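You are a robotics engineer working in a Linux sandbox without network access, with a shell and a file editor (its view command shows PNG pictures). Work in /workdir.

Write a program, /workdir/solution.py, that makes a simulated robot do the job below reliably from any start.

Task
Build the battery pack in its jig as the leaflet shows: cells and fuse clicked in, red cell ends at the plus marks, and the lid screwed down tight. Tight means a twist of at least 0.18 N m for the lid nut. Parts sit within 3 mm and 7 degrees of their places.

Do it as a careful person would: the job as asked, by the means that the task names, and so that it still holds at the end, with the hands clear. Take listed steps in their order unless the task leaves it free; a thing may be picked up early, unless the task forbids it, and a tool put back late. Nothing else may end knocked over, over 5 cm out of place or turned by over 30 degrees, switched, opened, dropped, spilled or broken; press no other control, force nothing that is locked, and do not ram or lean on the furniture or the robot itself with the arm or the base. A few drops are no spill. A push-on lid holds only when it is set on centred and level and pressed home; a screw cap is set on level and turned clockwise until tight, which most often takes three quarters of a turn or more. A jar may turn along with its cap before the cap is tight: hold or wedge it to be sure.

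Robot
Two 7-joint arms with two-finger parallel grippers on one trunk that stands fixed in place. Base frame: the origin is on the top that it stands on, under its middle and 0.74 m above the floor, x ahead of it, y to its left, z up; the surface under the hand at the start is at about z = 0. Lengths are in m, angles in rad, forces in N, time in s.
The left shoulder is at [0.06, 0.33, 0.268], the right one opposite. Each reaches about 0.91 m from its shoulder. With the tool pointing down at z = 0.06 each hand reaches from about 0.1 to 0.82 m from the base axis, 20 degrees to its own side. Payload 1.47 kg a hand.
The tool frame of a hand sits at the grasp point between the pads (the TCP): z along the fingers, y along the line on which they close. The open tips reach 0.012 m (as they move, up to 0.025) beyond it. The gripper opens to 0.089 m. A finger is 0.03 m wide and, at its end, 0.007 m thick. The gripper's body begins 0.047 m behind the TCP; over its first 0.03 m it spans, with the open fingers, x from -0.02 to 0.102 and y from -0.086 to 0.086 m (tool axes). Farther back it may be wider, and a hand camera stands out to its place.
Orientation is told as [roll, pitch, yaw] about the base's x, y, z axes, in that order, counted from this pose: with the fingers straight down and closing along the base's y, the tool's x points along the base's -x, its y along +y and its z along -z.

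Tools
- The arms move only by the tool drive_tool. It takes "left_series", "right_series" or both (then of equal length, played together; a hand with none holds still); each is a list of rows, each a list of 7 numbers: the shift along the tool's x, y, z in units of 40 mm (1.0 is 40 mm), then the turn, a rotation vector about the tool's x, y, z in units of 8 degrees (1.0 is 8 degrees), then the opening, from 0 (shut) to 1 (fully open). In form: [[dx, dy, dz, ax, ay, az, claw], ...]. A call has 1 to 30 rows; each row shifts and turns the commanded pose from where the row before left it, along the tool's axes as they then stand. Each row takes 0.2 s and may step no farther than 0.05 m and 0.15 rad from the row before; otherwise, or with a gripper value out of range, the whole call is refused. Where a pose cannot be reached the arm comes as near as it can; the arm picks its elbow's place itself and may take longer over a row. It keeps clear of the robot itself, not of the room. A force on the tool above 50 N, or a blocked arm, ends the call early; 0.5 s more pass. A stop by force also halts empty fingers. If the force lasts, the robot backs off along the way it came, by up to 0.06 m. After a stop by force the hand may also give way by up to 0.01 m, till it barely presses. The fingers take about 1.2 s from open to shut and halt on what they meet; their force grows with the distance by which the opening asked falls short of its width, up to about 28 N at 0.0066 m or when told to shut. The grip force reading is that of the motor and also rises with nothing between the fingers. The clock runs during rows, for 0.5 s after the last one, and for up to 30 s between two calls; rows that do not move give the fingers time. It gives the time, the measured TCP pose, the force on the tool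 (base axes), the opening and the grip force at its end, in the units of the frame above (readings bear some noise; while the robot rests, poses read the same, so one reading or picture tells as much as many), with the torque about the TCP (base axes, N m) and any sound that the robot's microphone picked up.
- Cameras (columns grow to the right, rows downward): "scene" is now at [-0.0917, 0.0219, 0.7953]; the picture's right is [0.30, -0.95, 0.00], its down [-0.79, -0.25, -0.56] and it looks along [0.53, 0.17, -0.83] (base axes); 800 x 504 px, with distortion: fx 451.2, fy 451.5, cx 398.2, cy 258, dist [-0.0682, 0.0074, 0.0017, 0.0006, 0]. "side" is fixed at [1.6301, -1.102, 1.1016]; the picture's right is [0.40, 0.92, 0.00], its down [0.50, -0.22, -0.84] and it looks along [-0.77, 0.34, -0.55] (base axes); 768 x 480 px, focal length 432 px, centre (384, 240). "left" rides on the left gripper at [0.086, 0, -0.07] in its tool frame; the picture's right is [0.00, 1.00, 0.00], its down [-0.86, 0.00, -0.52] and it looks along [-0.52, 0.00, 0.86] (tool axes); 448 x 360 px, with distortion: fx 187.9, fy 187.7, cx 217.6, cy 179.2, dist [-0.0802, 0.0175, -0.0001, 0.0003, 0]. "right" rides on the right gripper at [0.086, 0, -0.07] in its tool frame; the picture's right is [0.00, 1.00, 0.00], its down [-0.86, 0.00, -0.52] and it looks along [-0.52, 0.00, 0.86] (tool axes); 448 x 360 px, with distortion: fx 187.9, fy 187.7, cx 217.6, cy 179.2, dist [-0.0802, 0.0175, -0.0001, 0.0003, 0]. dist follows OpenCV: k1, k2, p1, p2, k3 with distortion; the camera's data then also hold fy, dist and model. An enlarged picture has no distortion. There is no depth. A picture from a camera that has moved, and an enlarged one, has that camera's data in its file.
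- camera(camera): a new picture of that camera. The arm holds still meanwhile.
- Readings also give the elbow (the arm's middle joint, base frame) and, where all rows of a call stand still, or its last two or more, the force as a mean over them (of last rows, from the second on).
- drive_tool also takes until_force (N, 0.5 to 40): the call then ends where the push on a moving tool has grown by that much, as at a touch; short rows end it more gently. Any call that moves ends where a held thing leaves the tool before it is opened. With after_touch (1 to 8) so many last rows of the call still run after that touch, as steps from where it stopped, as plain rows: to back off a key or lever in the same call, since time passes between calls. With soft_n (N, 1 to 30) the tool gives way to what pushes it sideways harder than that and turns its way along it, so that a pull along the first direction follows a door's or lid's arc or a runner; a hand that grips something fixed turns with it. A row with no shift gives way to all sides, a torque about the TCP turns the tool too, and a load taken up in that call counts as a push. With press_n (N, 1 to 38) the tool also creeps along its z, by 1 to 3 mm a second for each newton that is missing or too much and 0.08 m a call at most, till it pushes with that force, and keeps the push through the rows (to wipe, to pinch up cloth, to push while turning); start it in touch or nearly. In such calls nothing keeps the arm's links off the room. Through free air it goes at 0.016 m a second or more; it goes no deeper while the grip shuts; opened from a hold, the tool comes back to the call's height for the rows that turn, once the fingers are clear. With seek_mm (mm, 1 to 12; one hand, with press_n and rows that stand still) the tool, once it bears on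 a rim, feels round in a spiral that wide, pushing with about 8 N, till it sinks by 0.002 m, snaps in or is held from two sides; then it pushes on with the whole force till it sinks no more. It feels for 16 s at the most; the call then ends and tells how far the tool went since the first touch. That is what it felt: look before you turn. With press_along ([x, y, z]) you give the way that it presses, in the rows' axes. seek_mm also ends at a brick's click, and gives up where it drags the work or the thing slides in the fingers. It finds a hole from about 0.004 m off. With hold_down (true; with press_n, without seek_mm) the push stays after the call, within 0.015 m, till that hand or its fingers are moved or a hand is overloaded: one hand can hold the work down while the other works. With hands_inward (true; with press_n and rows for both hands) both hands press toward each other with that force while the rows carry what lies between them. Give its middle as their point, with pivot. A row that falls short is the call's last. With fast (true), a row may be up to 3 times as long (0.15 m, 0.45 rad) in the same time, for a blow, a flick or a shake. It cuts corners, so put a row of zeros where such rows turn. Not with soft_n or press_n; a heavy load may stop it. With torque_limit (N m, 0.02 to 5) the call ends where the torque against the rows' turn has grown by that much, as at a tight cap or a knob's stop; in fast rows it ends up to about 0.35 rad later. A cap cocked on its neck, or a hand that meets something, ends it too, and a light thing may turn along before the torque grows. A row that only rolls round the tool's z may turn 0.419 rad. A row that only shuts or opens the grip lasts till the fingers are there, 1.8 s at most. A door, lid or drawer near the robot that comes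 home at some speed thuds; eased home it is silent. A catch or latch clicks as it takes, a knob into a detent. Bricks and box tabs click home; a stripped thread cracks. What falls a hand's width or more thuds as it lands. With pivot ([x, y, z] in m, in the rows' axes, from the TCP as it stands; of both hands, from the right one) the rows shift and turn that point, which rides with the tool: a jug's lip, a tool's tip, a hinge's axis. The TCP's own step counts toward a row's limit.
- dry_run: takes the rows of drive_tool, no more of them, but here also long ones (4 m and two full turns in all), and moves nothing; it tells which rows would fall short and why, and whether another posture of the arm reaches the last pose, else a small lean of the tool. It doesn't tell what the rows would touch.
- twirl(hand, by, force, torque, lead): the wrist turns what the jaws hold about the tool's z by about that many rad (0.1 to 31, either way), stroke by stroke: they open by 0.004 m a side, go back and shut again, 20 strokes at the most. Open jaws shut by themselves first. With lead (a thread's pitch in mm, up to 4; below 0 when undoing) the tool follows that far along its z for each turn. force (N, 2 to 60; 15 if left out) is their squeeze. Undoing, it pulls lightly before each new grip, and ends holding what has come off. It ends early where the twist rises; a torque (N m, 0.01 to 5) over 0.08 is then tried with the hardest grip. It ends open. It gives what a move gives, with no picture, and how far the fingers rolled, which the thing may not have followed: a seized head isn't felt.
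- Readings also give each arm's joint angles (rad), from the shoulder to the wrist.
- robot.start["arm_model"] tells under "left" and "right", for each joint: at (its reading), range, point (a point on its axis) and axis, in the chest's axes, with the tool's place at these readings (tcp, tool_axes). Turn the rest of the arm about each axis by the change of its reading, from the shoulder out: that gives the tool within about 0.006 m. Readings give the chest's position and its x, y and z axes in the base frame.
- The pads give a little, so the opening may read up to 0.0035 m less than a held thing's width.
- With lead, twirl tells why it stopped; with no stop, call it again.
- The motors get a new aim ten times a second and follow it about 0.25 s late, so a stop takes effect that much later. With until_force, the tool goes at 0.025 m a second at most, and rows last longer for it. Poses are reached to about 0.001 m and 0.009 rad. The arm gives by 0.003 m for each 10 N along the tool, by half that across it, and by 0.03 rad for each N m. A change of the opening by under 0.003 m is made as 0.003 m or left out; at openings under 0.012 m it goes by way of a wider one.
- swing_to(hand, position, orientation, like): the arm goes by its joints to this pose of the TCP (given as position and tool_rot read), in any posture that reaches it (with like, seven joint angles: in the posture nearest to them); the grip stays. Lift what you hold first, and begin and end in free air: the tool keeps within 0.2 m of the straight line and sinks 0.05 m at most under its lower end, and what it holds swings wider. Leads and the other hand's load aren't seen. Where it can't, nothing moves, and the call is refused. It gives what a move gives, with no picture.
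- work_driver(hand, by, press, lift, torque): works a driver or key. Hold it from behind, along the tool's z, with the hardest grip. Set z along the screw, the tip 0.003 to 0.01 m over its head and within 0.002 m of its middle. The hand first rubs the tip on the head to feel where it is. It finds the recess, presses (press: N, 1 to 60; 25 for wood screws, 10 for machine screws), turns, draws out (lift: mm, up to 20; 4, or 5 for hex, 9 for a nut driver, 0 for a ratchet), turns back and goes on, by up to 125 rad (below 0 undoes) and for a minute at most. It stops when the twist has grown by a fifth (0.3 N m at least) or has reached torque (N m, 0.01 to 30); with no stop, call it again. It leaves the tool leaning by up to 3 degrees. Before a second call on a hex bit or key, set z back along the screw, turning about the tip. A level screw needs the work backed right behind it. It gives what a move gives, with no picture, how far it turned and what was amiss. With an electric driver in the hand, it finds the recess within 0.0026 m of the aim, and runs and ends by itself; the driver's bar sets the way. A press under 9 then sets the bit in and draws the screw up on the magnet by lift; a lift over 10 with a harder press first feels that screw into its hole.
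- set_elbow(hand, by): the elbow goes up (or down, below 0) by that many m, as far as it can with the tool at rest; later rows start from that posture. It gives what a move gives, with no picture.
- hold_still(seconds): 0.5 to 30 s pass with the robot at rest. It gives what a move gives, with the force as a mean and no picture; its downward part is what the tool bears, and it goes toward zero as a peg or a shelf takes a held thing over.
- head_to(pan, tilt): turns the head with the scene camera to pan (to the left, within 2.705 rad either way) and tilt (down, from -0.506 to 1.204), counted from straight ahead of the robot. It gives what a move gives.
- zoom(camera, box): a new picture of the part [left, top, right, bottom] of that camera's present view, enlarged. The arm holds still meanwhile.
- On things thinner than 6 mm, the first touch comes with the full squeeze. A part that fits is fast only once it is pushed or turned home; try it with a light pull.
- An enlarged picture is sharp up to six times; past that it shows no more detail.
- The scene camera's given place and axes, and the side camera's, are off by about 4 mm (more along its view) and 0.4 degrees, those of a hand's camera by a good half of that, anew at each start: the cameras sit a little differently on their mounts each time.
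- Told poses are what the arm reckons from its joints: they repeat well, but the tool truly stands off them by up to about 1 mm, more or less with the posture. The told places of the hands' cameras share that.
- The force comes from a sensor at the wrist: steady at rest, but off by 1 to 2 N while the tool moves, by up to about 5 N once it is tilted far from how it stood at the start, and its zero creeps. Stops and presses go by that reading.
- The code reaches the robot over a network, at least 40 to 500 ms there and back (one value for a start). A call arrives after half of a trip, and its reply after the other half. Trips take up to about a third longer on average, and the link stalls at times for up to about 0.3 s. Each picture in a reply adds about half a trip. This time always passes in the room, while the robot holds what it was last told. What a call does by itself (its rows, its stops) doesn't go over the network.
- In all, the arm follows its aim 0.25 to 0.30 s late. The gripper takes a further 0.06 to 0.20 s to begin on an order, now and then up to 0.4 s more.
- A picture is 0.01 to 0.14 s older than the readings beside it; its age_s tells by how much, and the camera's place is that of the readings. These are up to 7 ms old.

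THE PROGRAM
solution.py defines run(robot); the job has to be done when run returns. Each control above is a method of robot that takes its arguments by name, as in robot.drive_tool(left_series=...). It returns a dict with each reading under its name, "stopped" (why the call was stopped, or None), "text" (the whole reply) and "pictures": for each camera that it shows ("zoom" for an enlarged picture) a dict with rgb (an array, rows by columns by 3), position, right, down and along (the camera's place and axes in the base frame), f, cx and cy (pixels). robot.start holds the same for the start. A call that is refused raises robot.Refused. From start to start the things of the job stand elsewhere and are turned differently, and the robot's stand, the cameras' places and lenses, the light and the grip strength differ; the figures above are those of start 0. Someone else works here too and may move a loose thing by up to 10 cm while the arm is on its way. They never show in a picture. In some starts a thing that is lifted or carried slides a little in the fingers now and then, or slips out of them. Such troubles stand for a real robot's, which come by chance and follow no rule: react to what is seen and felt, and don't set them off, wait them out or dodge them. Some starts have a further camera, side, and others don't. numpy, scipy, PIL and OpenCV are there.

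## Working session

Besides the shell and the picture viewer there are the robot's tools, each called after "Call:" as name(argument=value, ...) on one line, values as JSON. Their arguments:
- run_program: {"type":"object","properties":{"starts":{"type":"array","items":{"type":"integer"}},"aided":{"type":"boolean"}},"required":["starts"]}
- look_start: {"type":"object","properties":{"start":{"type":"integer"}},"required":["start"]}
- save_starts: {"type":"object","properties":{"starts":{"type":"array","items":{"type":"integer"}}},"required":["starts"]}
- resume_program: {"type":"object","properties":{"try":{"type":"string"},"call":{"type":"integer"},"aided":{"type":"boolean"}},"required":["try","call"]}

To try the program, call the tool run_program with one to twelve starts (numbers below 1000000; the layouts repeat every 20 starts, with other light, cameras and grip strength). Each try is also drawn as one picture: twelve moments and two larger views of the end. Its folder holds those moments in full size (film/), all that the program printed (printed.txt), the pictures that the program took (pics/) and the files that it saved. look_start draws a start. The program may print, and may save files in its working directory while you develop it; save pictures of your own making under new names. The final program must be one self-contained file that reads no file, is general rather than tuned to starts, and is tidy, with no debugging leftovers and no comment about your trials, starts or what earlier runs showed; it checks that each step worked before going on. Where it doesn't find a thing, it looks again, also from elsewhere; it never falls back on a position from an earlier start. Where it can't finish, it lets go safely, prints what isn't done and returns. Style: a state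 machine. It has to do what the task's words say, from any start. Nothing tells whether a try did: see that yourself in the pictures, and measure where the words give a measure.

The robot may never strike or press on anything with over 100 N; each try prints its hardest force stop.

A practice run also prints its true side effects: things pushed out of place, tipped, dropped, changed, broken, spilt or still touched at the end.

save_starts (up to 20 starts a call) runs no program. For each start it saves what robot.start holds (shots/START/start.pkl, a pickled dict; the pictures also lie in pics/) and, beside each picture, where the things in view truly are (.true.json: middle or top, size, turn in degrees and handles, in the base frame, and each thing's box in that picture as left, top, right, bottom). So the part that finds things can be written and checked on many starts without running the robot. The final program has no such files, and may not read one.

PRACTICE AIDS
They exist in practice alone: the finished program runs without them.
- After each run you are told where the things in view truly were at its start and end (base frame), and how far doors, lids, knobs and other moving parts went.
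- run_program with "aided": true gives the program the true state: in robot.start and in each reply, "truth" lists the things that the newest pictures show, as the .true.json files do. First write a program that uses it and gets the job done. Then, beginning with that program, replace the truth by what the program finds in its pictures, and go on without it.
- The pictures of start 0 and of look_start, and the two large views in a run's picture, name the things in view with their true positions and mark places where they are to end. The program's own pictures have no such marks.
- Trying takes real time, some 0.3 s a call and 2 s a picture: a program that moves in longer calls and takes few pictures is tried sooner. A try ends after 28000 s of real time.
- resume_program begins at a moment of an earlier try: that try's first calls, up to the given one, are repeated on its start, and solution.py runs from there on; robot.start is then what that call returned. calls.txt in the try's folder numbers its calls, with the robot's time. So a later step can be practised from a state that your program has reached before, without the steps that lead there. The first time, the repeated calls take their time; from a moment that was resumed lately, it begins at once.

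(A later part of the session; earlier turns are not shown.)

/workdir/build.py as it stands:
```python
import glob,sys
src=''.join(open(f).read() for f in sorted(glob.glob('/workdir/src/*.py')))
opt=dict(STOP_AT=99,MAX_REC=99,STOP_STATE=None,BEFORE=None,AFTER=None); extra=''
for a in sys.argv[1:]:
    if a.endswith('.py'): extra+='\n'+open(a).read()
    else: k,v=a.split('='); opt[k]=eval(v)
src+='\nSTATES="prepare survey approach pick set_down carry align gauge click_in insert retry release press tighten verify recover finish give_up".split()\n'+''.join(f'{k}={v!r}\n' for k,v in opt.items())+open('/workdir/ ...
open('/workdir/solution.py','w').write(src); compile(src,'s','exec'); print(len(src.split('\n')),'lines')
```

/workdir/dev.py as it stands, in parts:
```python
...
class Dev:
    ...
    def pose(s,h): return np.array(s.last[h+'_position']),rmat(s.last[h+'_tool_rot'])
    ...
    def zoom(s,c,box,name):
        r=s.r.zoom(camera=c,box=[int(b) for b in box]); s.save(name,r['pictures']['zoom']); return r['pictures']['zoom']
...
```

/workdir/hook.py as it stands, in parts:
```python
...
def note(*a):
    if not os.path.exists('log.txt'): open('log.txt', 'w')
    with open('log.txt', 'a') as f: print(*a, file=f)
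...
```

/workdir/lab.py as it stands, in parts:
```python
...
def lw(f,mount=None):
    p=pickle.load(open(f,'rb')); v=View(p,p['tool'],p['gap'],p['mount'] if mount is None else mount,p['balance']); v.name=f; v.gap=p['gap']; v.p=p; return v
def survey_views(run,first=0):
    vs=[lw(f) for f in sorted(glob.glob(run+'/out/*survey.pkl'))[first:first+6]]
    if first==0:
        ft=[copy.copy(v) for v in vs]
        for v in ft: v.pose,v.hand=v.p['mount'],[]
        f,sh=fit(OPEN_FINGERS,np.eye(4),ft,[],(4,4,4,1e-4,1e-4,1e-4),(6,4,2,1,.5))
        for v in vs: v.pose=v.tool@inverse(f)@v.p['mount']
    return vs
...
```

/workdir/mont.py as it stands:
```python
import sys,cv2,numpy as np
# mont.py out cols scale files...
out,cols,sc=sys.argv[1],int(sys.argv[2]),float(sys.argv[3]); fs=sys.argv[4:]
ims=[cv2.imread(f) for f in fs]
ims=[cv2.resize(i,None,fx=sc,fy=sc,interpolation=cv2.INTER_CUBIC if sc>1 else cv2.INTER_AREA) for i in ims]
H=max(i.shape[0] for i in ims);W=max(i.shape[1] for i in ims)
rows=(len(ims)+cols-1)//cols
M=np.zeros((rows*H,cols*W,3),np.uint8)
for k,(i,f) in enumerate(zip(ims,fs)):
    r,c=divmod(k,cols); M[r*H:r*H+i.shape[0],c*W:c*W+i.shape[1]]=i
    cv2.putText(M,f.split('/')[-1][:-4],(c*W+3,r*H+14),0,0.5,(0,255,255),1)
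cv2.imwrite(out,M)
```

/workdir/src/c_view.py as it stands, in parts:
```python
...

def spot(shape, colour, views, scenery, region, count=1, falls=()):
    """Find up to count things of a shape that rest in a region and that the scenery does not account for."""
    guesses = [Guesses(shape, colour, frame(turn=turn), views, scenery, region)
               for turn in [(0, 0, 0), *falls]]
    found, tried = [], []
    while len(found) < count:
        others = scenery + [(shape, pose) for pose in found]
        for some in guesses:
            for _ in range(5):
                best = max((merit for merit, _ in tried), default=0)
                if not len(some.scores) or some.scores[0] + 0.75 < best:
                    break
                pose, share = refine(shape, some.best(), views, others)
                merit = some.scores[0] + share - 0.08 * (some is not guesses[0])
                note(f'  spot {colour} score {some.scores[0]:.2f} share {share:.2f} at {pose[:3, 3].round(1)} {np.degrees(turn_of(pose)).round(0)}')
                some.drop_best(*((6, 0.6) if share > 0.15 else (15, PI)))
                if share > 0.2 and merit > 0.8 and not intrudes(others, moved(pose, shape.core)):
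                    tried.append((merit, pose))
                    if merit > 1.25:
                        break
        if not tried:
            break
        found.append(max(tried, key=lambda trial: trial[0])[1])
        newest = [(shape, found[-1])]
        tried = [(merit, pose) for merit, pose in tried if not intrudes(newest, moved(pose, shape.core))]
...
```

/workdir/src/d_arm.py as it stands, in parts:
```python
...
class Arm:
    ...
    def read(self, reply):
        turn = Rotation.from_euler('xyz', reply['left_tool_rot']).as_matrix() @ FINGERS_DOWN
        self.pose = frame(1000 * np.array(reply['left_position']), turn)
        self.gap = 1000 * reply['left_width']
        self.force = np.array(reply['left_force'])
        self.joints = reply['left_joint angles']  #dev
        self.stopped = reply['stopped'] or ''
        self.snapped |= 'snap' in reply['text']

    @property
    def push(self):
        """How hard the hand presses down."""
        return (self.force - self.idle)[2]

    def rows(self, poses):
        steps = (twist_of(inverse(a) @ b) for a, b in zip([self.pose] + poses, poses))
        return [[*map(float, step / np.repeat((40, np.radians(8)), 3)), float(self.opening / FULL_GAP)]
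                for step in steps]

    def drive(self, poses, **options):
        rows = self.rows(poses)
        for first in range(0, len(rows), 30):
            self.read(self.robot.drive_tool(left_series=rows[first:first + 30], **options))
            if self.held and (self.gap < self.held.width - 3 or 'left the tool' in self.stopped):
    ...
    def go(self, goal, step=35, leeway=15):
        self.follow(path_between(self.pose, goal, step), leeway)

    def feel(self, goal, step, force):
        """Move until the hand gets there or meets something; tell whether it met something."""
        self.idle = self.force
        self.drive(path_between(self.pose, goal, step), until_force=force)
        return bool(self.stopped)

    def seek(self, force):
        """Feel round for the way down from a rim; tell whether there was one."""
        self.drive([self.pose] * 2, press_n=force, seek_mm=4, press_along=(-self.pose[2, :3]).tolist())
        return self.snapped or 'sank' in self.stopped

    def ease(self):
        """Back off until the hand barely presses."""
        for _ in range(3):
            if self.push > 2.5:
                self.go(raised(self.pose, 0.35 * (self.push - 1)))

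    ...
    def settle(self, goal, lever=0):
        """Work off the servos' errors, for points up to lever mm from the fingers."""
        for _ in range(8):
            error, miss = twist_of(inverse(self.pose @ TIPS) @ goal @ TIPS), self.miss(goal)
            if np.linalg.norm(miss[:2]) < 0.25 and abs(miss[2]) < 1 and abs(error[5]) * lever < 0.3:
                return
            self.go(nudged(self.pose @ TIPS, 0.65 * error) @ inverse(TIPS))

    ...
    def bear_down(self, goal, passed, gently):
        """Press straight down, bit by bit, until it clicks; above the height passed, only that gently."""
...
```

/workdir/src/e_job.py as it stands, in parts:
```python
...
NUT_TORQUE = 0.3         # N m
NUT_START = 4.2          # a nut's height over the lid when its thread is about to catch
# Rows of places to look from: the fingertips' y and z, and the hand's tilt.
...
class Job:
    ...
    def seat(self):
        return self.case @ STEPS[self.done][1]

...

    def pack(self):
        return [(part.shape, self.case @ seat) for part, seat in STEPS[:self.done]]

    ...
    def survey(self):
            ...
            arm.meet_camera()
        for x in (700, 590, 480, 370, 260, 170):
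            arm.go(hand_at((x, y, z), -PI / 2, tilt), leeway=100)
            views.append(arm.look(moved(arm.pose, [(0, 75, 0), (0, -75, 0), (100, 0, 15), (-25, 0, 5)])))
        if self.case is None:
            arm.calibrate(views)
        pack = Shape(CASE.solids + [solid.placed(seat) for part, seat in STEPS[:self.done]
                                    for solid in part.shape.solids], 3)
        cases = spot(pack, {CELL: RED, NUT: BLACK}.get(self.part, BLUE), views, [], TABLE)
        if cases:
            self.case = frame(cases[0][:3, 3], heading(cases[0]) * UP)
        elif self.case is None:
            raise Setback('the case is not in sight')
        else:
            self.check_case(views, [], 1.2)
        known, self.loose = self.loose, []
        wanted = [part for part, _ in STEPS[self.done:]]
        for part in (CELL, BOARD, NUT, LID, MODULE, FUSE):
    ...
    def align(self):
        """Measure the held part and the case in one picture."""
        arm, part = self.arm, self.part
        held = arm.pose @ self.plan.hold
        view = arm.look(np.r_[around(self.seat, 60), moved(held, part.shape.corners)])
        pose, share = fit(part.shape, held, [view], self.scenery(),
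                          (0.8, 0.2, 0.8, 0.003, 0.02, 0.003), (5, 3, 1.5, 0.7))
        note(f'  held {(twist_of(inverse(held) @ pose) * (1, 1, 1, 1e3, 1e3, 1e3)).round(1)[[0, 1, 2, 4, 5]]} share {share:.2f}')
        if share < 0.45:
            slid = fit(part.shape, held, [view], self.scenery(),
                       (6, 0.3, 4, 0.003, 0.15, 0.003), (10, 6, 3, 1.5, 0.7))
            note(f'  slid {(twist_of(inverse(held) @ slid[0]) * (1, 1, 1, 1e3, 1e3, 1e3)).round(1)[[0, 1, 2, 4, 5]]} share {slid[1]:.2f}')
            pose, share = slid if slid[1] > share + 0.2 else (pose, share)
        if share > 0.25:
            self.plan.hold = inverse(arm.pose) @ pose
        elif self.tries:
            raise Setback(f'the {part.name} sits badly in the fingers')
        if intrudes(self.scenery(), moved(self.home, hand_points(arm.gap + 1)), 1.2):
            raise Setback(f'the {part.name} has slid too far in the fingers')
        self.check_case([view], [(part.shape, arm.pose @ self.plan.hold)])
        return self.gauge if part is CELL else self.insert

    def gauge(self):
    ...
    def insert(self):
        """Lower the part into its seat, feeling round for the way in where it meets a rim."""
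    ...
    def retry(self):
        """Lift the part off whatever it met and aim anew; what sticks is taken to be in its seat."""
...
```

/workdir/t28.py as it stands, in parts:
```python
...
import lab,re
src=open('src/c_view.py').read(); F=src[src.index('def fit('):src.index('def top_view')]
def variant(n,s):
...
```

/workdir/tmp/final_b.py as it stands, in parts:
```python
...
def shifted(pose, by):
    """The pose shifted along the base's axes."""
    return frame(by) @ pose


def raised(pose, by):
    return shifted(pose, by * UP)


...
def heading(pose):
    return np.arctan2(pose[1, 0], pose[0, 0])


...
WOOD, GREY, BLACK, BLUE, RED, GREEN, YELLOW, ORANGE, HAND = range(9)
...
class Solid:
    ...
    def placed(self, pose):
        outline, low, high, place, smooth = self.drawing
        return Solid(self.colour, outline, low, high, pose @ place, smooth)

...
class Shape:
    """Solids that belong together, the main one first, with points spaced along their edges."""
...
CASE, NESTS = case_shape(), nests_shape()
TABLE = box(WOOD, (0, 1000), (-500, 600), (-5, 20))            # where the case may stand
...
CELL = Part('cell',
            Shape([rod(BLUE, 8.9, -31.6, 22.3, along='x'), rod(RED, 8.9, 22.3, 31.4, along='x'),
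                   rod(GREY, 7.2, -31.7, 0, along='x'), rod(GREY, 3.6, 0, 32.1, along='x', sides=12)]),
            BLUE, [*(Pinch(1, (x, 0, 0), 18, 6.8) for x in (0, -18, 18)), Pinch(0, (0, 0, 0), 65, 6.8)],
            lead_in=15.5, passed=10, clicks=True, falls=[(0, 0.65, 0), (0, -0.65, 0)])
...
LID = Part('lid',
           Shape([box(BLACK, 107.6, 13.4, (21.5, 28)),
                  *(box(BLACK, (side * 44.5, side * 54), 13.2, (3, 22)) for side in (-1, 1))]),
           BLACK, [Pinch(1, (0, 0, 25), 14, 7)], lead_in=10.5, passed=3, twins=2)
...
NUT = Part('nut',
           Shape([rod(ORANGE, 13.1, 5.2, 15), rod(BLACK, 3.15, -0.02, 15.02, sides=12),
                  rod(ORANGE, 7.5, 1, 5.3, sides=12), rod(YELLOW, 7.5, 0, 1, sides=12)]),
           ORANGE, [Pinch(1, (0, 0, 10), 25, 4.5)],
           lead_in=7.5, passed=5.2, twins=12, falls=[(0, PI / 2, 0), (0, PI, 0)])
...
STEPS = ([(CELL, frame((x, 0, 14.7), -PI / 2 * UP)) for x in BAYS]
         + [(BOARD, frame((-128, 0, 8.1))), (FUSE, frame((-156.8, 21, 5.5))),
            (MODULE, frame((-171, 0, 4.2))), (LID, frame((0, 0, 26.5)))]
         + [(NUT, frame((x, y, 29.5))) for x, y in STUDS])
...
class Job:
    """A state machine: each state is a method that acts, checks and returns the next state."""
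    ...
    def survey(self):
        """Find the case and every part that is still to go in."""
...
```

```bash
cd /workdir && for r in runs/035_start2[0-9] runs/035_start3*; do echo $r; awk '/step 12 lid done/{f=1} f&&/insert|firmer|  case|stands/' $r/log.txt | sed 's/  */ /g; s/share//; s/insert/I/; s/case/c/; s/stands/s/' | cut -c1-75 | head -4 | tr '\n' '|'; echo; done; python3 mont.py tmp/m.png 4 0.8 runs/042_start42/p_0[0-6].png 2>/dev/null || ls runs/042_start42 runs/042_start42/*
```

```text
runs/035_start20
 c [1.2 0.3 0.4 0.1]  0.52| I [-0.3 0.4 5.7] [-0.6 -0.2 3.6] True it sank and bears again, or is held | s [-0.6 -0.1 -1.2]  0.77| s [-0.4 0.6 -1. ]  0.77|
runs/035_start21
 c [ 0.4 0.1 1.1 -0.4]  0.49| I [0.6 0.1 5.6] [4.4 0.5 2.3] True it sank and bears again, or is held fro| s [-4.6 0.1 -0.5]  0.81| s [-2.3 0.2 0.4]  0.13|
runs/035_start22
 c [ 0.5 0.3 0.4 -1.8]  0.54| I [0.1 0.1 4.3] [0.1 0.1 4.3] False the force on the tool changed by as mu| s [ 0.1 -0. -0.6]  0.83| s [-0.7 -1.2 -0.8]  0.84|
runs/035_start23
 c [ 1. -0.7 0.3 -1.2]  0.49| I [-0. 0.2 5.3] [-0.3 -0.7 3.7] True it sank and bears again, or is held f| s [ 0.3 0. -1.2]  0.76| s [-0.3 1.3 -0.7]  0.82|
runs/035_start24
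 c [0. 0.9 0.2 2. ]  0.57| I [-0.6 -0.2 3.9] [-0.6 -0.2 3.9] False the force on the tool changed by a| s [ 0.4 0.2 -0.6]  0.80| s [-0.4 0.1 -0.4]  0.82|
runs/035_start25
 c [0.1 0.6 0.6 1.3]  0.59| I [-0.3 -0.3 3.9] [-0.3 -0.3 3.9] False the force on the tool changed by a| s [-0.1 -0. -0.9]  0.79| s [-0.2 0.6 -0.9]  0.81|
runs/035_start26
 c [ 0.3 -0.7 0.7 -0.9]  0.52| I [ 0.6 -0.2 5.2] [-2. 0.4 3. ] True it sank and bears again, or is held f| s [ 0. -0.1 -1.1]  0.82| s [-0.7 -0.6 -1.1]  0.82|
runs/035_start27
 c [1.4 0.1 0.7 0.3]  0.52| I [-0.2 0.1 3.6] [-0.2 0.1 3.6] False the force on the tool changed by as | s [-1. -0.2 -1.2]  0.83| s [-1.6 -0.1 -1.2]  0.81|
runs/035_start28
 c [ 1.4 -0.9 0.6 -1.1]  0.45| I [0.2 0.2 5.6] [-2.6 -0.1 3.6] True it sank and bears again, or is held f| s [ 0.5 -0.1 -0.9]  0.76| s [ 0.9 0. -1.1]  0.80|
runs/035_start29
 c [0.7 0.1 0.6 1.2]  0.41| I [ 0.2 -0.4 5.4] [-3. 0.5 3.4] True it sank and bears again, or is held f| s [ 1.7 -0.2 -1.4]  0.75| s [ 0.7 0. -1.2]  0.79|
runs/035_start30
 c [ 0.5 -1.5 0.3 2.6]  0.47| I [0. 0.4 3.5] [0. 0.4 3.5] False the force on the tool changed by as much| s [-0.5 0. -0.9]  0.79| s [-0.9 -0.1 -1. ]  0.84|
runs/035_start31
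 c [ 0.9 -0.3 1.1 0.4]  0.46| I [0.4 0.1 3.6] [0.4 0.1 3.6] False the force on the tool changed by as mu| s [-0.8 -0.5 -0.8]  0.79| s [-1.5 0.5 -0.7]  0.80|
```

```bash
cd /workdir && for r in runs/035_start2[0-9] runs/035_start3*; do awk '/step 12 lid done/{f=1} f&&/insert/' $r/log.txt | sed 's/  */ /g; s/insert//; s/False$//' | cut -c1-90 ; done | awk '{print}' | head -60; sed -n '/def insert/,/def retry/p' src/e_job.py
```

```text
  [-0.3 0.4 5.7] [-0.6 -0.2 3.6] True it sank and bears again, or is held from 
  [0.1 0.8 3.6] [0.1 0.8 3.6] False the force on the tool changed by as much 
  [ 0.5 -0.1 3.1] [ 0.5 -0.1 3.1] False the force on the tool changed by as much 
  [ 0.2 -0. 5.8] [-2.2 1. 3.5] True it sank and bears again, or is held from 
  [0.6 0.1 5.6] [4.4 0.5 2.3] True it sank and bears again, or is held from 
  [-0. 0.1 3.6] [-0. 0.1 3.6] False the force on the tool changed by as much 
  [0.3 0.1 4.7] [0.3 0.1 4.7] False the force on the tool changed by as much 
  [0.3 0.2 4.2] [0.3 0.2 4.2] False the force on the tool changed by as much 
  [ 0.8 -0.7 6.5] [-1.2 -0.1 4.3] True it sank and bears again, or is held from 
  [0.1 0.1 4.3] [0.1 0.1 4.3] False the force on the tool changed by as much 
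  [0.6 0.3 3.8] [0.6 0.3 3.8] False the force on the tool changed by as much 
  [ 0. -0.1 4. ] [ 0. -0.1 4. ] False the force on the tool changed by as much 
  [-0.1 0.2 5.5] [-0.9 -0.4 3.1] False 
  [-0. 0.2 5.3] [-0.3 -0.7 3.7] True it sank and bears again, or is held from 
  [0.5 0.1 3.4] [0.5 0.1 3.4] False the force on the tool changed by as much 
  [ 0.6 -0.2 3.5] [ 0.6 -0.2 3.5] False the force on the tool changed by as much 
  [-0.4 0.2 3.8] [-0.4 0.2 3.8] False the force on the tool changed by as much 
  [-0.6 -0.2 3.9] [-0.6 -0.2 3.9] False the force on the tool changed by as much 
  [ 0.5 -0.3 4.1] [ 0.5 -0.3 4.1] False the force on the tool changed by as much 
  [ 0.2 -0.4 6.4] [ 1.1 -0.6 5.1] True it sank and bears again, or is held from 
  [ 0. -0. 4.1] [ 0. -0. 4.1] False the force on the tool changed by as much 
  [-0.3 -0.3 3.9] [-0.3 -0.3 3.9] False the force on the tool changed by as much 
  [ 1. -0.2 6.2] [-0.1 -0.2 5.5] False 
  [-0.1 -0.1 3.7] [-0.1 -0.1 3.7] False the force on the tool changed by as much 
  [-0.8 0. 3.8] [-0.8 0. 3.8] False the force on the tool changed by as much 
  [ 0.6 -0.2 5.2] [-2. 0.4 3. ] True it sank and bears again, or is held from 
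  [0.3 0.2 4.6] [0.3 0.2 4.6] False the force on the tool changed by as much 
  [0.6 0.5 4.8] [0.6 0.5 4.8] False the force on the tool changed by as much 
  [-0.2 0.2 4.1] [-0.2 0.2 4.1] False the force on the tool changed by as much 
  [-0.2 0.1 3.6] [-0.2 0.1 3.6] False the force on the tool changed by as much 
  [ 1.2 -0.7 5.4] [ 0.8 -0.9 5.2] False 
  [0.9 0.5 5.2] [0.9 0.9 4.7] False 
  [-0.3 0.6 4.3] [-0.3 0.6 4.3] False the force on the tool changed by as much 
  [0.2 0.2 5.6] [-2.6 -0.1 3.6] True it sank and bears again, or is held from 
  [-0. 0.1 4.7] [-0. 0.1 4.7] False the force on the tool changed by as much 
  [0.2 0.1 4. ] [0.2 0.1 4. ] False the force on the tool changed by as much 
  [ 0.2 -0. 6.2] [-0. -0.4 4.4] True it sank and bears again, or is held from 
  [ 0.2 -0.4 5.4] [-3. 0.5 3.4] True it sank and bears again, or is held from 
  [ 0.5 -0.5 4.8] [ 0.5 -0.5 4.8] False the force on the tool changed by as much 
  [0.6 0.2 5.9] [0.5 0. 4.6] True it sank and bears again, or is held from 
  [-0.4 0.4 3.9] [-0.4 0.4 3.9] False the force on the tool changed by as much 
  [0. 0.4 3.5] [0. 0.4 3.5] False the force on the tool changed by as much 
  [0.8 0.1 3.7] [0.8 0.1 3.7] False the force on the tool changed by as much 
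  [0.4 0.2 2.7] [0.4 0.2 2.7] False the force on the tool changed by as much 
  [-0.5 0. 4.3] [-0.5 0. 4.3] False the force on the tool changed by as much 
  [0.4 0.1 3.6] [0.4 0.1 3.6] False the force on the tool changed by as much 
  [-0.4 0.1 5.5] [-0.6 -0.9 5.3] False 
  [0.6 0.1 3.7] [0.6 0.1 3.7] False the force on the tool changed by as much 
  [-0.1 -0.3 5.4] [-2.8 1.8 5.1] False 
  [ 0.7 -0.2 5.6] [-1.5 0.1 3.6] True it sank and bears again, or is held from 
    def insert(self):
        """Lower the part into its seat, feeling round for the way in where it meets a rim."""
        arm, part = self.arm, self.part
        aim = shifted(self.home, self.seat[:3, 0] * (0, -2, 2)[self.tries % 3])
        arm.settle(raised(aim, part.lead_in + 3), 180 if part is LID else part.size)
        arm.feel(raised(aim, -4), 1.2, 3.5)
        first = arm.miss(self.home)  #dev
        if part is NUT and arm.miss(self.home)[2] > part.passed:
            arm.drive(path_between(arm.pose, raised(aim, 2), 1), until_force=5)
            note('  firmer', arm.miss(self.home).round(1), round(arm.push, 1))
        met = arm.miss(self.home)[2]
        sank = met > part.passed and arm.seek(28 if part.clicks else 6)
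        if part.clicks and arm.miss(aim)[2] < part.lead_in + 1:
            arm.bear_down(raised(arm.pose, -arm.miss(aim)[2]), met - 0.5, 20)
        miss = arm.miss(self.home)
        note('  insert', first.round(1), miss.round(1), sank, arm.stopped[29:70], arm.snapped)
        if part is NUT:
            caught = 1.5 < miss[2] < (part.lead_in if sank else part.passed + 0.8)
        else:
            caught = arm.snapped or miss[2] < part.passed
        if not caught:
            return self.retry
        self.case = shifted(self.case, miss * (1, 1, 0))
        return self.release

    def retry(self):
```

```bash
cd /workdir && rm -rf tmp/src_041 && cp -r src tmp/src_041 && python3 - <<'EOF'
p='src/e_job.py'; s=open(p).read()
old=s[s.index("    def insert(self):"):s.index("    def retry(self):")]
new='''    def insert(self):
        """Lower the part into its seat, feeling round for the way in where it meets a rim."""
        arm, part, aim = self.arm, self.part, self.aim
        arm.settle(raised(aim, part.lead_in + 3), 180 if part is LID else part.size)
        arm.feel(raised(aim, -4), 1.2, 3.5)
        first = arm.miss(self.home)  #dev
        met = arm.miss(self.home)[2]
        if met > part.passed:
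            arm.seek(28 if part.clicks else 6)
        if part.clicks and arm.miss(aim)[2] < part.lead_in + 1:
            arm.bear_down(raised(arm.pose, -arm.miss(aim)[2]), met - 0.5, 20)
        miss = arm.miss(self.home)
        note('  insert', first.round(1), miss.round(1), arm.stopped[29:70], arm.snapped)
        if not arm.snapped and miss[2] > part.passed:
            return self.retry
        self.case = shifted(self.case, miss * (1, 1, 0))
        return self.release

    def thread(self):
        """Set the nut on its stud. It sinks very little there, so first feel how high the stud's top is."""
        arm, aim = self.arm, self.aim
        beside = shifted(aim, 4.5 * aim[:3, 1])
        arm.go(raised(beside, NUT.lead_in + 3), 3)
        if not arm.feel(raised(beside, 2), 1.2, 3.5):
            return self.retry
        top = arm.miss(aim)[2]
        arm.go(raised(beside, top + 3), 3)
        arm.go(raised(aim, top + 3), 3)
        arm.settle(raised(aim, top + 3))
        arm.feel(raised(aim, top - 6), 1.2, 6)
        first = arm.miss(self.home)  #dev
        if arm.miss(aim)[2] > top - NUT_SINK:
            arm.seek(6)
        miss = arm.miss(self.home)
        note(f'  thread top {top:.1f}', first.round(1), miss.round(1), f'sank {top - first[2]:.1f} {top - miss[2]:.1f}', arm.stopped[29:70])
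        if not NUT_SINK < top - miss[2] < NUT_SINK + 3:
            return self.retry
        self.case = shifted(self.case, miss * (1, 1, 0))
        return self.release

'''
s=s.replace(old,new)
s=s.replace("        return self.gauge if part is CELL else self.insert\n","        return {CELL: self.gauge, NUT: self.thread}.get(part, self.insert)\n")
s=s.replace('''    def pack(self):
''','''    @property
    def aim(self):
        """Where the tool tries to put the part: at home or, after a miss, a little to one side."""
        return shifted(self.home, self.seat[:3, 0] * (0, -2, 2)[self.tries % 3])

    def pack(self):
''')
s=s.replace("NUT_START = 4.2 ","NUT_SINK = 1.3           # how far a nut sinks on its stud, at least, before it is turned\nNUT_START = 4.2 ")
open(p,'w').write(s)
p='src/d_arm.py'; s=open(p).read()
print(s[s.index("    def seek"):s.index("    def ease")])
EOF
sed -i 's/click_in insert retry/click_in insert thread retry/' build.py; grep -n "NUT_SINK\|NUT_START" src/e_job.py; cat x_resume.py
```

```text
    def seek(self, force):
        """Feel round for the way down from a rim; tell whether there was one."""
        self.drive([self.pose] * 2, press_n=force, seek_mm=4, press_along=(-self.pose[2, :3]).tolist())
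        return self.snapped or 'sank' in self.stopped


109:NUT_SINK = 1.3           # how far a nut sinks on its stud, at least, before it is turned
110:NUT_START = 4.2          # a nut's height over the lid when its thread is about to catch
473:        if arm.miss(aim)[2] > top - NUT_SINK:
477:        if not NUT_SINK < top - miss[2] < NUT_SINK + 3:
526:        grip = self.upright_grip((0, 0, pinch.centre[2] - pinch.depth + NUT_START))
530:        off = self.sighted(NUT_START - 1, doubt=2)
# resume helper: restore what the job knew
import base64
def BEFORE(job):
    p=pickle.loads(base64.b64decode(KNOWN)); arm=job.arm; names={q.name:q for q,_ in STEPS}
    job.state_name='resume'; arm.meet_camera(); arm.mount,arm.balance=p['mount'],p['balance']; arm.opening=arm.gap
    job.case,job.done=p['case'],p['done']+SKIP; job.loose=[(names[n],q) for n,q in p['loose']]
    job.setbacks=p.get('setbacks',0); job.nests={names[n]:q for n,q in p.get('nests',{}).items()}
    job.plan=Plan(job.part.pinches[p.get('pinch') or 0],30,p['source'],p['hold'],job.seat if p['case'] is not None else None)
    if HELD: arm.held=job.plan.pinch; arm.opening=0
    job.prepare=getattr(job,FIRST)
```

```bash
cd /workdir && python3 - <<'EOF'
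p='src/d_arm.py'; s=open(p).read()
s=s.replace('''        """Feel round for the way down from a rim; tell whether there was one."""
        self.drive([self.pose] * 2, press_n=force, seek_mm=4, press_along=(-self.pose[2, :3]).tolist())
        return self.snapped or 'sank' in self.stopped
''','''        """Feel round for the way down from a rim."""
        self.drive([self.pose] * 2, press_n=force, seek_mm=4, press_along=(-self.pose[2, :3]).tolist())
''')
open(p,'w').write(s)
EOF
cat > tmp/x_nut.py <<'EOF'
def BEFORE(job):
    job.done = 12; job.state_name = 'x'
_rng = np.random.default_rng(1); _trial = [0]
_align, _release = Job.align, Job.release
def align(self):
    nxt = _align(self)
    if _trial[0] and not self.tries:
        e = _rng.uniform(-1, 1, 3) * (2.8, 1.2, 1.8); self.case = shifted(self.case, e); note('  injected', e.round(1))
    return nxt
def release(self):
    arm = self.arm
    r = self.robot.zoom(camera='left', box=[170, 130, 270, 210])
    t = min((x for x in r.get('truth', []) if 'nut' in x['name']), key=lambda x: np.linalg.norm(1000 * np.array(x['centre']) - self.seat[:3, 3]))
    note('  TRUTH', t['centre'], t['tilt'], t['foot_top_z'], arm.force.round(1))
    if _trial[0] < 4:
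        _trial[0] += 1; self.tries = 0
        arm.ease(); arm.go(raised(arm.pose, 9), 2.5)
        return self.align
    _trial[0] = 0
    return _release(self)
Job.align, Job.release = align, release
EOF
python3 build.py tmp/x_nut.py
```

```text
1558 lines
```

Call:
resume_program(try="041_start42", call=806, aided=true)

```text
start 42: the program ran to its end; ended at 1429 s after 128 calls; force stops 0; side effects: none; picture: runs/043_start42/film.png
truly, at the start (base frame, m): protection board middle [0.232, 0.105, 0.023], turned 180.0 degrees; output module middle [0.213, 0.185, 0.019], turned -180.0 degrees; battery case lid middle [0.487, 0.3, 0.031], turned -180.0 degrees; pack cell middle [0.747, 0.334, 0.017], turned -90.0 degrees; pack cell middle [0.747, 0.297, 0.017], turned 90.0 degrees; pack cell middle [0.747, 0.26, 0.017], turned 90.0 degrees; pack cell middle [0.747, 0.223, 0.017], turned -90.0 degrees; pack cell middle [0.747, 0.186, 0.017], turned 90.0 degrees; pack cell middle [0.747, 0.149, 0.017], turned -90.0 degrees; pack cell middle [0.747, 0.112, 0.017], turned -90.0 degrees; pack cell middle [0.747, 0.075, 0.017], turned 90.0 degrees; lid nut middle [0.242, 0.33, 0.016], turned -180.0 degrees; lid nut middle [0.18, 0.33, 0.016], turned -180.0 degrees; lid nut middle [0.242, 0.265, 0.016], turned -180.0 degrees; lid nut middle [0.18, 0.265, 0.016], turned -180.0 degrees; battery pack leaflet middle [0.498, -0.097, 0.133], turned -175.0 degrees
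truly, at the end (base frame, m): protection board middle [0.349, 0.151, 0.024], turned 180.0 degrees; output module middle [0.303, 0.151, 0.023], turned 180.0 degrees; battery case lid middle [0.477, 0.151, 0.05], turned 180.0 degrees; pack cell middle [0.384, 0.151, 0.023], turned -180.0 degrees; pack cell middle [0.417, 0.151, 0.023], turned -180.0 degrees; pack cell middle [0.45, 0.151, 0.023], turned 180.0 degrees; pack cell middle [0.516, 0.151, 0.024], turned -180.0 degrees; pack cell middle [0.582, 0.151, 0.023], turned -180.0 degrees; pack cell middle [0.615, 0.151, 0.023], turned 180.0 degrees; pack cell middle [0.549, 0.151, 0.023], turned 180.0 degrees; pack cell middle [0.483, 0.151, 0.024], turned -180.0 degrees; pack fuse middle [0.32, 0.172, 0.024], turned 180.0 degrees; lid nut middle [0.242, 0.33, 0.016], turned -180.0 degrees; lid nut middle [0.18, 0.33, 0.016], turned -180.0 degrees; lid nut middle [0.242, 0.265, 0.016], turned -180.0 degrees; lid nut middle [0.18, 0.265, 0.016], turned -180.0 degrees
step 13: the case is not in sight
step 13: the case is not in sight
step 13: the case is not in sight
step 13: the case is not in sight
step 13: the case is not in sight
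step 13: the case is not in sight
step 13: the case is not in sight
step 13: the case is not in sight
step 13: the case is not in sight
Not done: nut, nut, nut, nut
clock 1428.4 calls 128 pictures 54
```

```bash
cd /workdir && cat lab.py; cat t37.py; head -20 runs/043_start42/log.txt; python3 mont.py tmp/m.png 3 0.9 runs/043_start42/out/00[0-5]*.jpg
```

```text
import glob,pickle,os,sys,time
from scipy.optimize import least_squares
for f in sorted(glob.glob('/workdir/src/[a-c]*.py')): exec(compile(open(f).read(),f,'exec'))
note=print
np.set_printoptions(precision=2,suppress=True,linewidth=200)
def tool_of(st):
    return frame(1000*np.array(st['left_position']),Rotation.from_euler('xyz',st['left_tool_rot']).as_matrix()@np.diag([-1.,1,-1]))
NOM=frame((86,0,-70),(-.4262,-.4262,1.5288))
def lv(f,mount=np.eye(4),balance=None):
    if balance is None: balance=bal(os.path.dirname(f))
    p=pickle.load(open(f,'rb')); st=p['state'] if 'left_position' in p['state'] else p['before']
    if p.get('dist') is not None:
        K=np.array([[p['f'],0,p['cx']],[0,p['fy'],p['cy']],[0,0,1]]); K2=K.copy(); K2[1,1]=p['f']
        p['rgb']=cv2.undistort(p['rgb'],K,p['dist'],None,K2)
    v=View(p,tool_of(st),st['left_width']*1000,NOM@mount,balance); v.told=v.tool@NOM; v.name=f; v.gap=st['left_width']*1000; return v
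def bal(d):
    if not os.path.exists(d+'/s1_f.pkl'): return 1.0
    return white_balance(pickle.load(open(d+'/s1_f.pkl','rb'))['rgb'])
def overlay(v,items,scenery=[],sc=2,reach=0.5):
    im=cv2.resize(np.clip(v.rgb,0,255).astype(np.uint8),None,fx=sc,fy=sc,interpolation=cv2.INTER_CUBIC)
    for shape,pose in items:
        o=Outline(shape,pose,v,scenery)
        if len(o.points)<2: continue
        o.search(pose,reach); m,_=o.misses(pose); px=o.drawn(pose)[0]
        for u,mm,t in zip((px+0.5)*sc-0.5,m,o.trust):
            cv2.circle(im,(int(round(u[0]*4)),int(round(u[1]*4))),5,(0,255,0) if abs(mm)<0.2 and t>0.1 else (255,255,0) if abs(mm)<0.35 and t>0.1 else (255,0,255),-1,cv2.LINE_AA,2)
    cv2.putText(im,v.name[-32:].replace('/out',''),(3,14),0,0.5,(255,255,0),1)
    return im
def sheet(ims,cols,f='/workdir/tmp/m.png'):
    H=max(i.shape[0] for i in ims);W=max(i.shape[1] for i in ims); M=np.zeros((-(-len(ims)//cols)*H,cols*W,3),np.uint8)
    for k,i in enumerate(ims): M[k//cols*H:k//cols*H+i.shape[0],k%cols*W:k%cols*W+i.shape[1]]=i
    cv2.imwrite(f,M[:,:,::-1])
C0=frame((477.3,150.3,8.3))
from scipy.spatial import cKDTree
def handeye(views,poses,case):
    probes=[]
    for v,p in zip(views,poses):
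        mid=moved(inverse(p),v.on_level(v.size[None]/2,case[2,3]+15))[0]
        pts=np.array([mid[0],0,15])+np.array([(x,y,0) for x in(-25,25) for y in(-25,25)])
        probes.append((v.told,pts,moved(inverse(v.pose)@p,pts)))
    def res(x):
        m=frame(x[:3],x[3:6]); c=nudged(case,x[6:])
        return np.r_[np.concatenate([(moved(t@m,s)-moved(c,p)).ravel() for t,p,s in probes])/0.6,x[:6]/([2.5]*3+[0.004]*3),x[9:11]/0.001]
    r=least_squares(res,np.zeros(12),x_scale=([1]*3+[.01]*3)*2)
    return frame(r.x[:3],r.x[3:6]),nudged(case,r.x[6:]),np.sqrt(np.mean(r.fun[:-8]**2))*0.6
def points_for(solids,base_solids,spacing):
    rows=[]
    for s,b in zip(solids,base_solids):
        for e,eb in zip(s.edges,b.edges):
            n=int(np.ceil(np.linalg.norm(eb[1]-eb[0])/spacing))
            rows.append(e[0]+(e[1]-e[0])*((np.arange(n)+.5)/n)[:,None])
    return np.concatenate(rows)
def tune(make,d,free,items,spacing,reaches=(1,0.7,0.5,0.4),prior=1.0):
    """items: list of [views,pose,scenery,doubt]; returns dims"""
    d=dict(d); d0=np.array([d[k] for k in free]); starts=[it[1] for it in items]
    for reach in reaches:
        base=make(d); shape=Shape(base,spacing); tree=cKDTree(shape.points)
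        D=np.stack([(points_for(make({**d,k:d[k]+0.01}),base,spacing)-shape.points)/0.01 for k in free],-1)
        blocks=[]
        for it in items:
            os_=[o for o in (Outline(shape,it[1],v,it[2]) for v in it[0]) if len(o.points)>5]
            if not os_: blocks.append((np.zeros(1),np.zeros((1,6)),np.zeros((1,len(free))),np.zeros(1))); continue
            for o in os_: o.search(it[1],reach)
            m,J=map(np.concatenate,zip(*(o.misses(it[1]) for o in os_))); idx=tree.query(np.concatenate([o.points for o in os_]))[1]
            blocks.append((m,J,np.einsum('ni,nik->nk',J[:,:3],D[idx]),np.concatenate([o.trust for o in os_])))
        dx=np.zeros(len(free)); dp=[np.zeros(6) for _ in items]
        for width in reach*np.array([.8,.5,.35,.3,.3]):
            H=np.eye(len(free))/prior**2; g=H@(np.array([d[k] for k in free])-d0); keep=[]
            for (m,J,K,t),it,s0,q in zip(blocks,items,starts,dp):
                w=t/(1+((m+J@q+K@dx)/width)**2)**2*min(1,200/len(m))/0.1**2; hold=np.diag(1/np.square(it[3]))
                A=np.linalg.inv(J.T@(w[:,None]*J)+hold); B=J.T@(w[:,None]*K); b=J.T@(w*m)+hold@twist_of(inverse(s0)@it[1])
                H+=K.T@(w[:,None]*K)-B.T@A@B; g+=K.T@(w*m)-B.T@A@b; keep.append((A,B,b))
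            dx=-np.linalg.solve(H,g); dp=[-A@(b+B@dx) for A,B,b in keep]
        for k,x in zip(free,dx): d[k]+=x
        for it,q in zip(items,dp): it[1]=nudged(it[1],q)
    sd=np.sqrt(np.diag(np.linalg.inv(H)))
    print(' '.join(f'{k}={d[k]:.2f}'+('?' if s>0.15 else '') for k,s in zip(free,sd)),'| med',np.median(np.concatenate([abs(b[0]) for b in blocks])).round(3))
    return d
def calib(run,shape=None):
    shape=shape or CASE
    vs=[lv(f) for f in sorted(glob.glob(run+'/out/k?.pkl'))]
    ps=[fit(shape,C0,[v],[],(5,5,5,.02,.02,.02),(4,3,1.5,.7,.4)) for v in vs]
    m,c,e=handeye(vs,[p for p,s in ps],C0)
    return m,c,e,[round(float(s),2) for p,s in ps]
K3=np.array([1,1,1,1e3,1e3,1e3])
PARTS={p.name:p for p in (CELL,BOARD,FUSE,MODULE,LID,NUT)}
def lw(f,mount=None):
    p=pickle.load(open(f,'rb')); v=View(p,p['tool'],p['gap'],p['mount'] if mount is None else mount,p['balance']); v.name=f; v.gap=p['gap']; v.p=p; return v
def survey_views(run,first=0):
    vs=[lw(f) for f in sorted(glob.glob(run+'/out/*survey.pkl'))[first:first+6]]
    if first==0:
        ft=[copy.copy(v) for v in vs]
        for v in ft: v.pose,v.hand=v.p['mount'],[]
        f,sh=fit(OPEN_FINGERS,np.eye(4),ft,[],(4,4,4,1e-4,1e-4,1e-4),(6,4,2,1,.5))
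        for v in vs: v.pose=v.tool@inverse(f)@v.p['mount']
    return vs
for f in sorted(glob.glob('/workdir/src/[d-e]*.py')): exec(compile(open(f).read(),f,'exec'))
def fake_job(v):
    j=Job.__new__(Job); a=j.arm=Arm.__new__(Arm); p=v.p
    a.pose,a.gap,a.opening,a.held,a.mount,a.balance=v.tool,p['gap'],p['gap'],None,p['mount'],p['balance']; a.reaches=lambda *x:True; a.snapped=False
    j.case,j.done,j.setbacks,j.tries=p['case'],p['done'],p.get('setbacks',0),0; j.loose=[(PARTS[n],q) for n,q in p['loose']]
    j.nests={PARTS[n]:q for n,q in p.get('nests',{}).items()}; j.mirages=[]; j.upset={j.part}; j.fumbled=[]; j.present=[]; j.pressed=False; j.detours=0
    j.plan=Plan(j.part.pinches[0],0,p['source'],p['hold'],None)
    return j
exec(open('lab.py').read())
note=lambda *a:None
for r in sorted(glob.glob('runs/'+sys.argv[1]+'*')):
    vs=survey_views(r); t=time.time()
    c=spot(CASE,RED,vs,[],TABLE)[0]; c=frame(c[:3,3],heading(c)*UP); sc=[(CASE,c),(NESTS,c)]; out=[]
    for p,n in ((CELL,8),(BOARD,1),(NUT,4),(LID,1),(MODULE,1),(FUSE,1)):
        f=spot(p.shape,p.colour,vs,sc,AROUND_CASE.placed(c),n); sc+=[(p.shape,q) for q in f]
        out.append(f'{p.name[-5:]} {len(f)}/{n} z {min([q[2,3] for q in f],default=0):.1f}')
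    print(r[5:],c[:3,3],*out,round(time.time()-t),sep=' | ')
[survey step 13 t=1048 call 1]
  fingers [0.99 0.83 0.77] 0.98
  spot 2 score 0.28 share 0.37 at [476.5 151.5   9.3] [-0. -0.  0.]
  spot 2 score 0.25 share 0.36 at [476.5 151.6   9.3] [-0. -0.  0.]
  spot 2 score 0.23 share 0.37 at [476.6 151.5   9.3] [-0. -0.  0.]
  !! survey Setback('the case is not in sight') call 16 [170. 148. 234.]
[recover step 13 t=1064 call 16]
[survey step 13 t=1064 call 16]
  fingers [ 0.02 -0.01 -0.01] 0.98
  spot 2 score 0.27 share 0.34 at [476.5 151.7   9.2] [ 0. -0.  0.]
  spot 2 score 0.23 share 0.34 at [476.5 151.7   9.1] [ 0. -0.  0.]
  spot 2 score 0.22 share 0.34 at [476.5 151.7   9.1] [ 0. -0.  0.]
  !! survey Setback('the case is not in sight') call 30 [170. 148. 234.]
[recover step 13 t=1111 call 30]
[survey step 13 t=1111 call 30]
  fingers [-0.01  0.   -0.01] 0.99
  spot 2 score 0.27 share 0.35 at [476.5 151.6   9.2] [0. 0. 0.]
  spot 2 score 0.20 share 0.31 at [476.5 151.    8.3] [-0.  0.  0.]
  spot 2 score 0.20 share 0.34 at [476.5 151.6   9.3] [0. 0. 0.]
  !! survey Setback('the case is not in sight') call 44 [170. 184. 194.]
```

View /workdir/tmp/m.png

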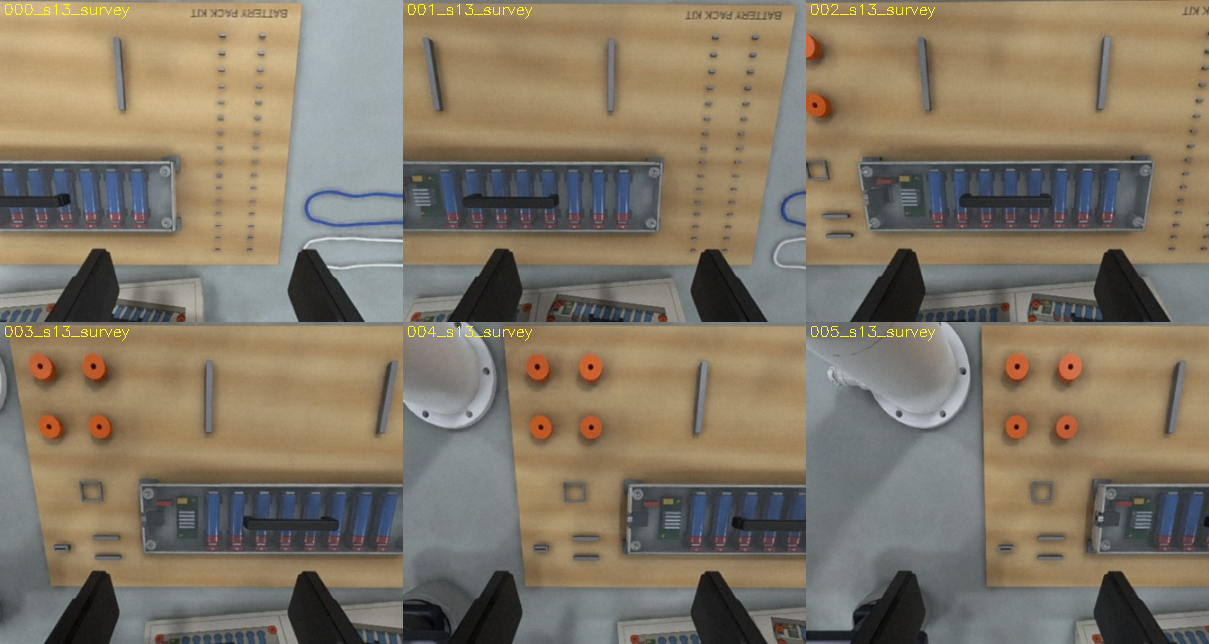

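```bash
cd /workdir && cat > t39.py <<'EOF'
exec(open('lab.py').read())
from concurrent.futures import ProcessPoolExecutor
import collections
def job(a):
    r,fs=a
    global note
    L=[]; note=lambda *x:L.append(x[0])
    vs=[lw(f) for f in fs]; done=vs[0].p['done']
    if vs[0].p['case'] is None:
        vs=survey_views(r)
    pack=Shape(CASE.solids+[s.placed(seat) for part,seat in STEPS[:done] for s in part.shape.solids],3)
    out=[r[5:],done]
    for c in (BLACK,BLUE):
        L.clear(); f=spot(pack,c,vs,[],TABLE)
        out+=[len(f),L[0][8:62] if L else None]
    return out
jobs=[]
for r in sorted(glob.glob('runs/0[2-4]*')):
    fs=[f for f in sorted(glob.glob(r+'/out/*survey.pkl')) if int(f.split('_s')[-2].split('_')[0])>=13]
    if len(fs)>=6: jobs.append((r,fs[:6]))
with ProcessPoolExecutor(4) as ex:
    for o in ex.map(job,jobs): print(*o,sep=' | ')
EOF
nproc; timeout 560 python3 t39.py
```

```text
2
022_start2 | 12 | 0 |  score 0.34 share 0.32 at [479.2 150.7   8.6] [ 0. -0. | 0 |  score 0.27 share 0.32 at [479.2 150.6   8.4] [ 0. -0.
022_start6 | 12 | 0 |  score 0.31 share 0.38 at [477.3 149.1   9.4] [-0.  0. | 0 |  score 0.32 share 0.38 at [477.3 149.1   9.4] [-0.  0.
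026_start5 | 13 | 0 |  score 0.36 share 0.35 at [477.1 151.6   8.6] [-0.  0. | 0 |  score 0.42 share 0.36 at [477.1 151.6   8.6] [-0.  0.
027_start12 | 12 | 1 |  score 0.47 share 0.37 at [453.4 160.9  12.6] [-0.  0. | 0 |  score 0.41 share 0.38 at [453.4 160.8  12.2] [-0.  0.
034_start10 | 12 | 0 |  score 0.33 share 0.41 at [475.3 151.7   8.7] [-0.  0. | 0 |  score 0.32 share 0.42 at [475.3 151.7   8.6] [-0.  0.
035_start21 | 12 | 0 |  score 0.35 share 0.41 at [479.  150.9   8.7] [ 0.  0. | 0 |  score 0.34 share 0.41 at [479.  150.9   8.5] [ 0.  0.
035_start31 | 13 | 0 |  score 0.28 share 0.43 at [475.7 150.2   9.2] [-0. -0. | 0 |  score 0.29 share 0.42 at [475.7 150.2   9.3] [-0. -0.
043_start42 | 12 | 0 |  score 0.29 share 0.37 at [476.5 151.5   9.4] [-0. -0. | 0 |  score 0.25 share 0.36 at [476.5 151.5   9.4] [-0. -0.
```

```bash
cd /workdir && python3 - <<'EOF'
p='src/c_view.py'; s=open(p).read()
assert "count=1, falls=()):" in s and "merit > 0.8 and" in s
s=s.replace('''def spot(shape, colour, views, scenery, region, count=1, falls=()):
    """Find up to count things of a shape that rest in a region and that the scenery does not account for."""
''','''def spot(shape, colour, views, scenery, region, count=1, falls=(), least=0.8):
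    """Find up to count things of a shape that rest in a region and that the scenery does not account for.

    A find's merit, for its colours and its edges, has to be over least.
    """
''').replace("merit > 0.8 and","merit > least and")
open(p,'w').write(s)
p='src/e_job.py'; s=open(p).read()
old="        cases = spot(pack, {CELL: RED, NUT: BLACK}.get(self.part, BLUE), views, [], TABLE)\n"
assert old in s
s=s.replace(old,'''        if self.part is NUT:     # the lid dulls the colours under it
            cases = spot(pack, BLACK, views, [], TABLE, least=0.55)
        else:
            cases = spot(pack, RED if self.part is CELL else BLUE, views, [], TABLE)
''')
open(p,'w').write(s)
s=open('t39.py').read()
s=s.replace("for c in (BLACK,BLUE):","for c in (BLACK,):").replace("spot(pack,c,vs,[],TABLE)","spot(pack,c,vs,[],TABLE,least=0.55)").replace("out+=[len(f),L[0][8:62] if L else None]","out+=[[(q[:3,3].round(1),round(np.degrees(heading(q)),1)) for q in f],[l[15:30] for l in L]]").replace("Executor(4)","Executor(2)")
open('t39.py','w').write(s)
EOF
timeout 560 python3 t39.py; python3 build.py tmp/x_nut.py
```

```text
022_start2 | 12 | [(array([479.2, 150.7,   8.6]), np.float64(-0.1))] | ['0.34 share 0.32', '0.29 share 0.32', '0.24 share 0.31', '0.20 share 0.32']
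022_start6 | 12 | [(array([477.3, 149.1,   9.4]), np.float64(-0.0))] | ['0.31 share 0.38', '0.28 share 0.34', '0.25 share 0.38', '0.20 share 0.38', '0.17 share 0.24']
026_start5 | 13 | [(array([477.1, 151.6,   8.6]), np.float64(0.2))] | ['0.36 share 0.35', '0.31 share 0.36', '0.27 share 0.35', '0.22 share 0.37', '0.19 share 0.22']
027_start12 | 12 | [(array([453.4, 160.9,  12.6]), np.float64(-2.8))] | ['0.47 share 0.37', '0.43 share 0.38', '0.30 share 0.38', '0.28 share 0.41', '0.23 share 0.38']
034_start10 | 12 | [(array([475.3, 151.7,   8.7]), np.float64(0.1))] | ['0.33 share 0.41', '0.25 share 0.42', '0.21 share 0.39', '0.21 share 0.26', '0.20 share 0.42']
035_start21 | 12 | [(array([479. , 150.9,   8.7]), np.float64(-0.0))] | ['0.35 share 0.41', '0.28 share 0.41', '0.22 share 0.41', '0.17 share 0.40', '0.15 share 0.37']
035_start31 | 13 | [(array([475.7, 150.2,   9.2]), np.float64(-0.0))] | ['0.28 share 0.43', '0.23 share 0.43', '0.20 share 0.43', '0.17 share 0.31']
043_start42 | 12 | [(array([476.5, 151.5,   9.4]), np.float64(0.0))] | ['0.29 share 0.37', '0.24 share 0.36', '0.18 share 0.37', '0.15 share 0.36']
1564 lines
```

Call:
resume_program(try="041_start42", call=806, aided=true)

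```text
start 42: the program ran to its end; ended at 2106 s after 450 calls; force stops 0; side effects: none; picture: runs/044_start42/film.png
truly, at the start (base frame, m): protection board middle [0.232, 0.105, 0.023], turned 180.0 degrees; output module middle [0.213, 0.185, 0.019], turned -180.0 degrees; battery case lid middle [0.487, 0.3, 0.031], turned -180.0 degrees; pack cell middle [0.747, 0.334, 0.017], turned -90.0 degrees; pack cell middle [0.747, 0.297, 0.017], turned 90.0 degrees; pack cell middle [0.747, 0.26, 0.017], turned 90.0 degrees; pack cell middle [0.747, 0.223, 0.017], turned -90.0 degrees; pack cell middle [0.747, 0.186, 0.017], turned 90.0 degrees; pack cell middle [0.747, 0.149, 0.017], turned -90.0 degrees; pack cell middle [0.747, 0.112, 0.017], turned -90.0 degrees; pack cell middle [0.747, 0.075, 0.017], turned 90.0 degrees; lid nut middle [0.242, 0.33, 0.016], turned -180.0 degrees; lid nut middle [0.18, 0.33, 0.016], turned -180.0 degrees; lid nut middle [0.242, 0.265, 0.016], turned -180.0 degrees; lid nut middle [0.18, 0.265, 0.016], turned -180.0 degrees; battery pack leaflet middle [0.498, -0.097, 0.133], turned -175.0 degrees
truly, at the end (base frame, m): protection board middle [0.347, 0.15, 0.024], turned 180.0 degrees; output module middle [0.301, 0.151, 0.023], turned 180.0 degrees; battery case lid middle [0.476, 0.151, 0.05], turned 180.0 degrees; pack cell middle [0.382, 0.151, 0.023], turned 180.0 degrees; pack cell middle [0.415, 0.151, 0.023], turned -180.0 degrees; pack cell middle [0.448, 0.151, 0.023], turned 180.0 degrees; pack cell middle [0.514, 0.15, 0.023], turned -180.0 degrees; pack cell middle [0.58, 0.15, 0.023], turned 180.0 degrees; pack cell middle [0.613, 0.15, 0.023], turned 180.0 degrees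; pack cell middle [0.547, 0.15, 0.023], turned 180.0 degrees; pack cell middle [0.481, 0.151, 0.023], turned 180.0 degrees; pack fuse middle [0.318, 0.172, 0.024], turned 180.0 degrees; lid nut middle [0.651, 0.116, 0.045], turned -174.0 degrees; lid nut middle [0.299, 0.117, 0.045], turned 139.0 degrees; lid nut middle [0.3, 0.185, 0.045], turned -133.0 degrees; lid nut middle [0.652, 0.184, 0.045], turned -175.0 degrees
The pack is built.
clock 2106.3 calls 450 pictures 43
```

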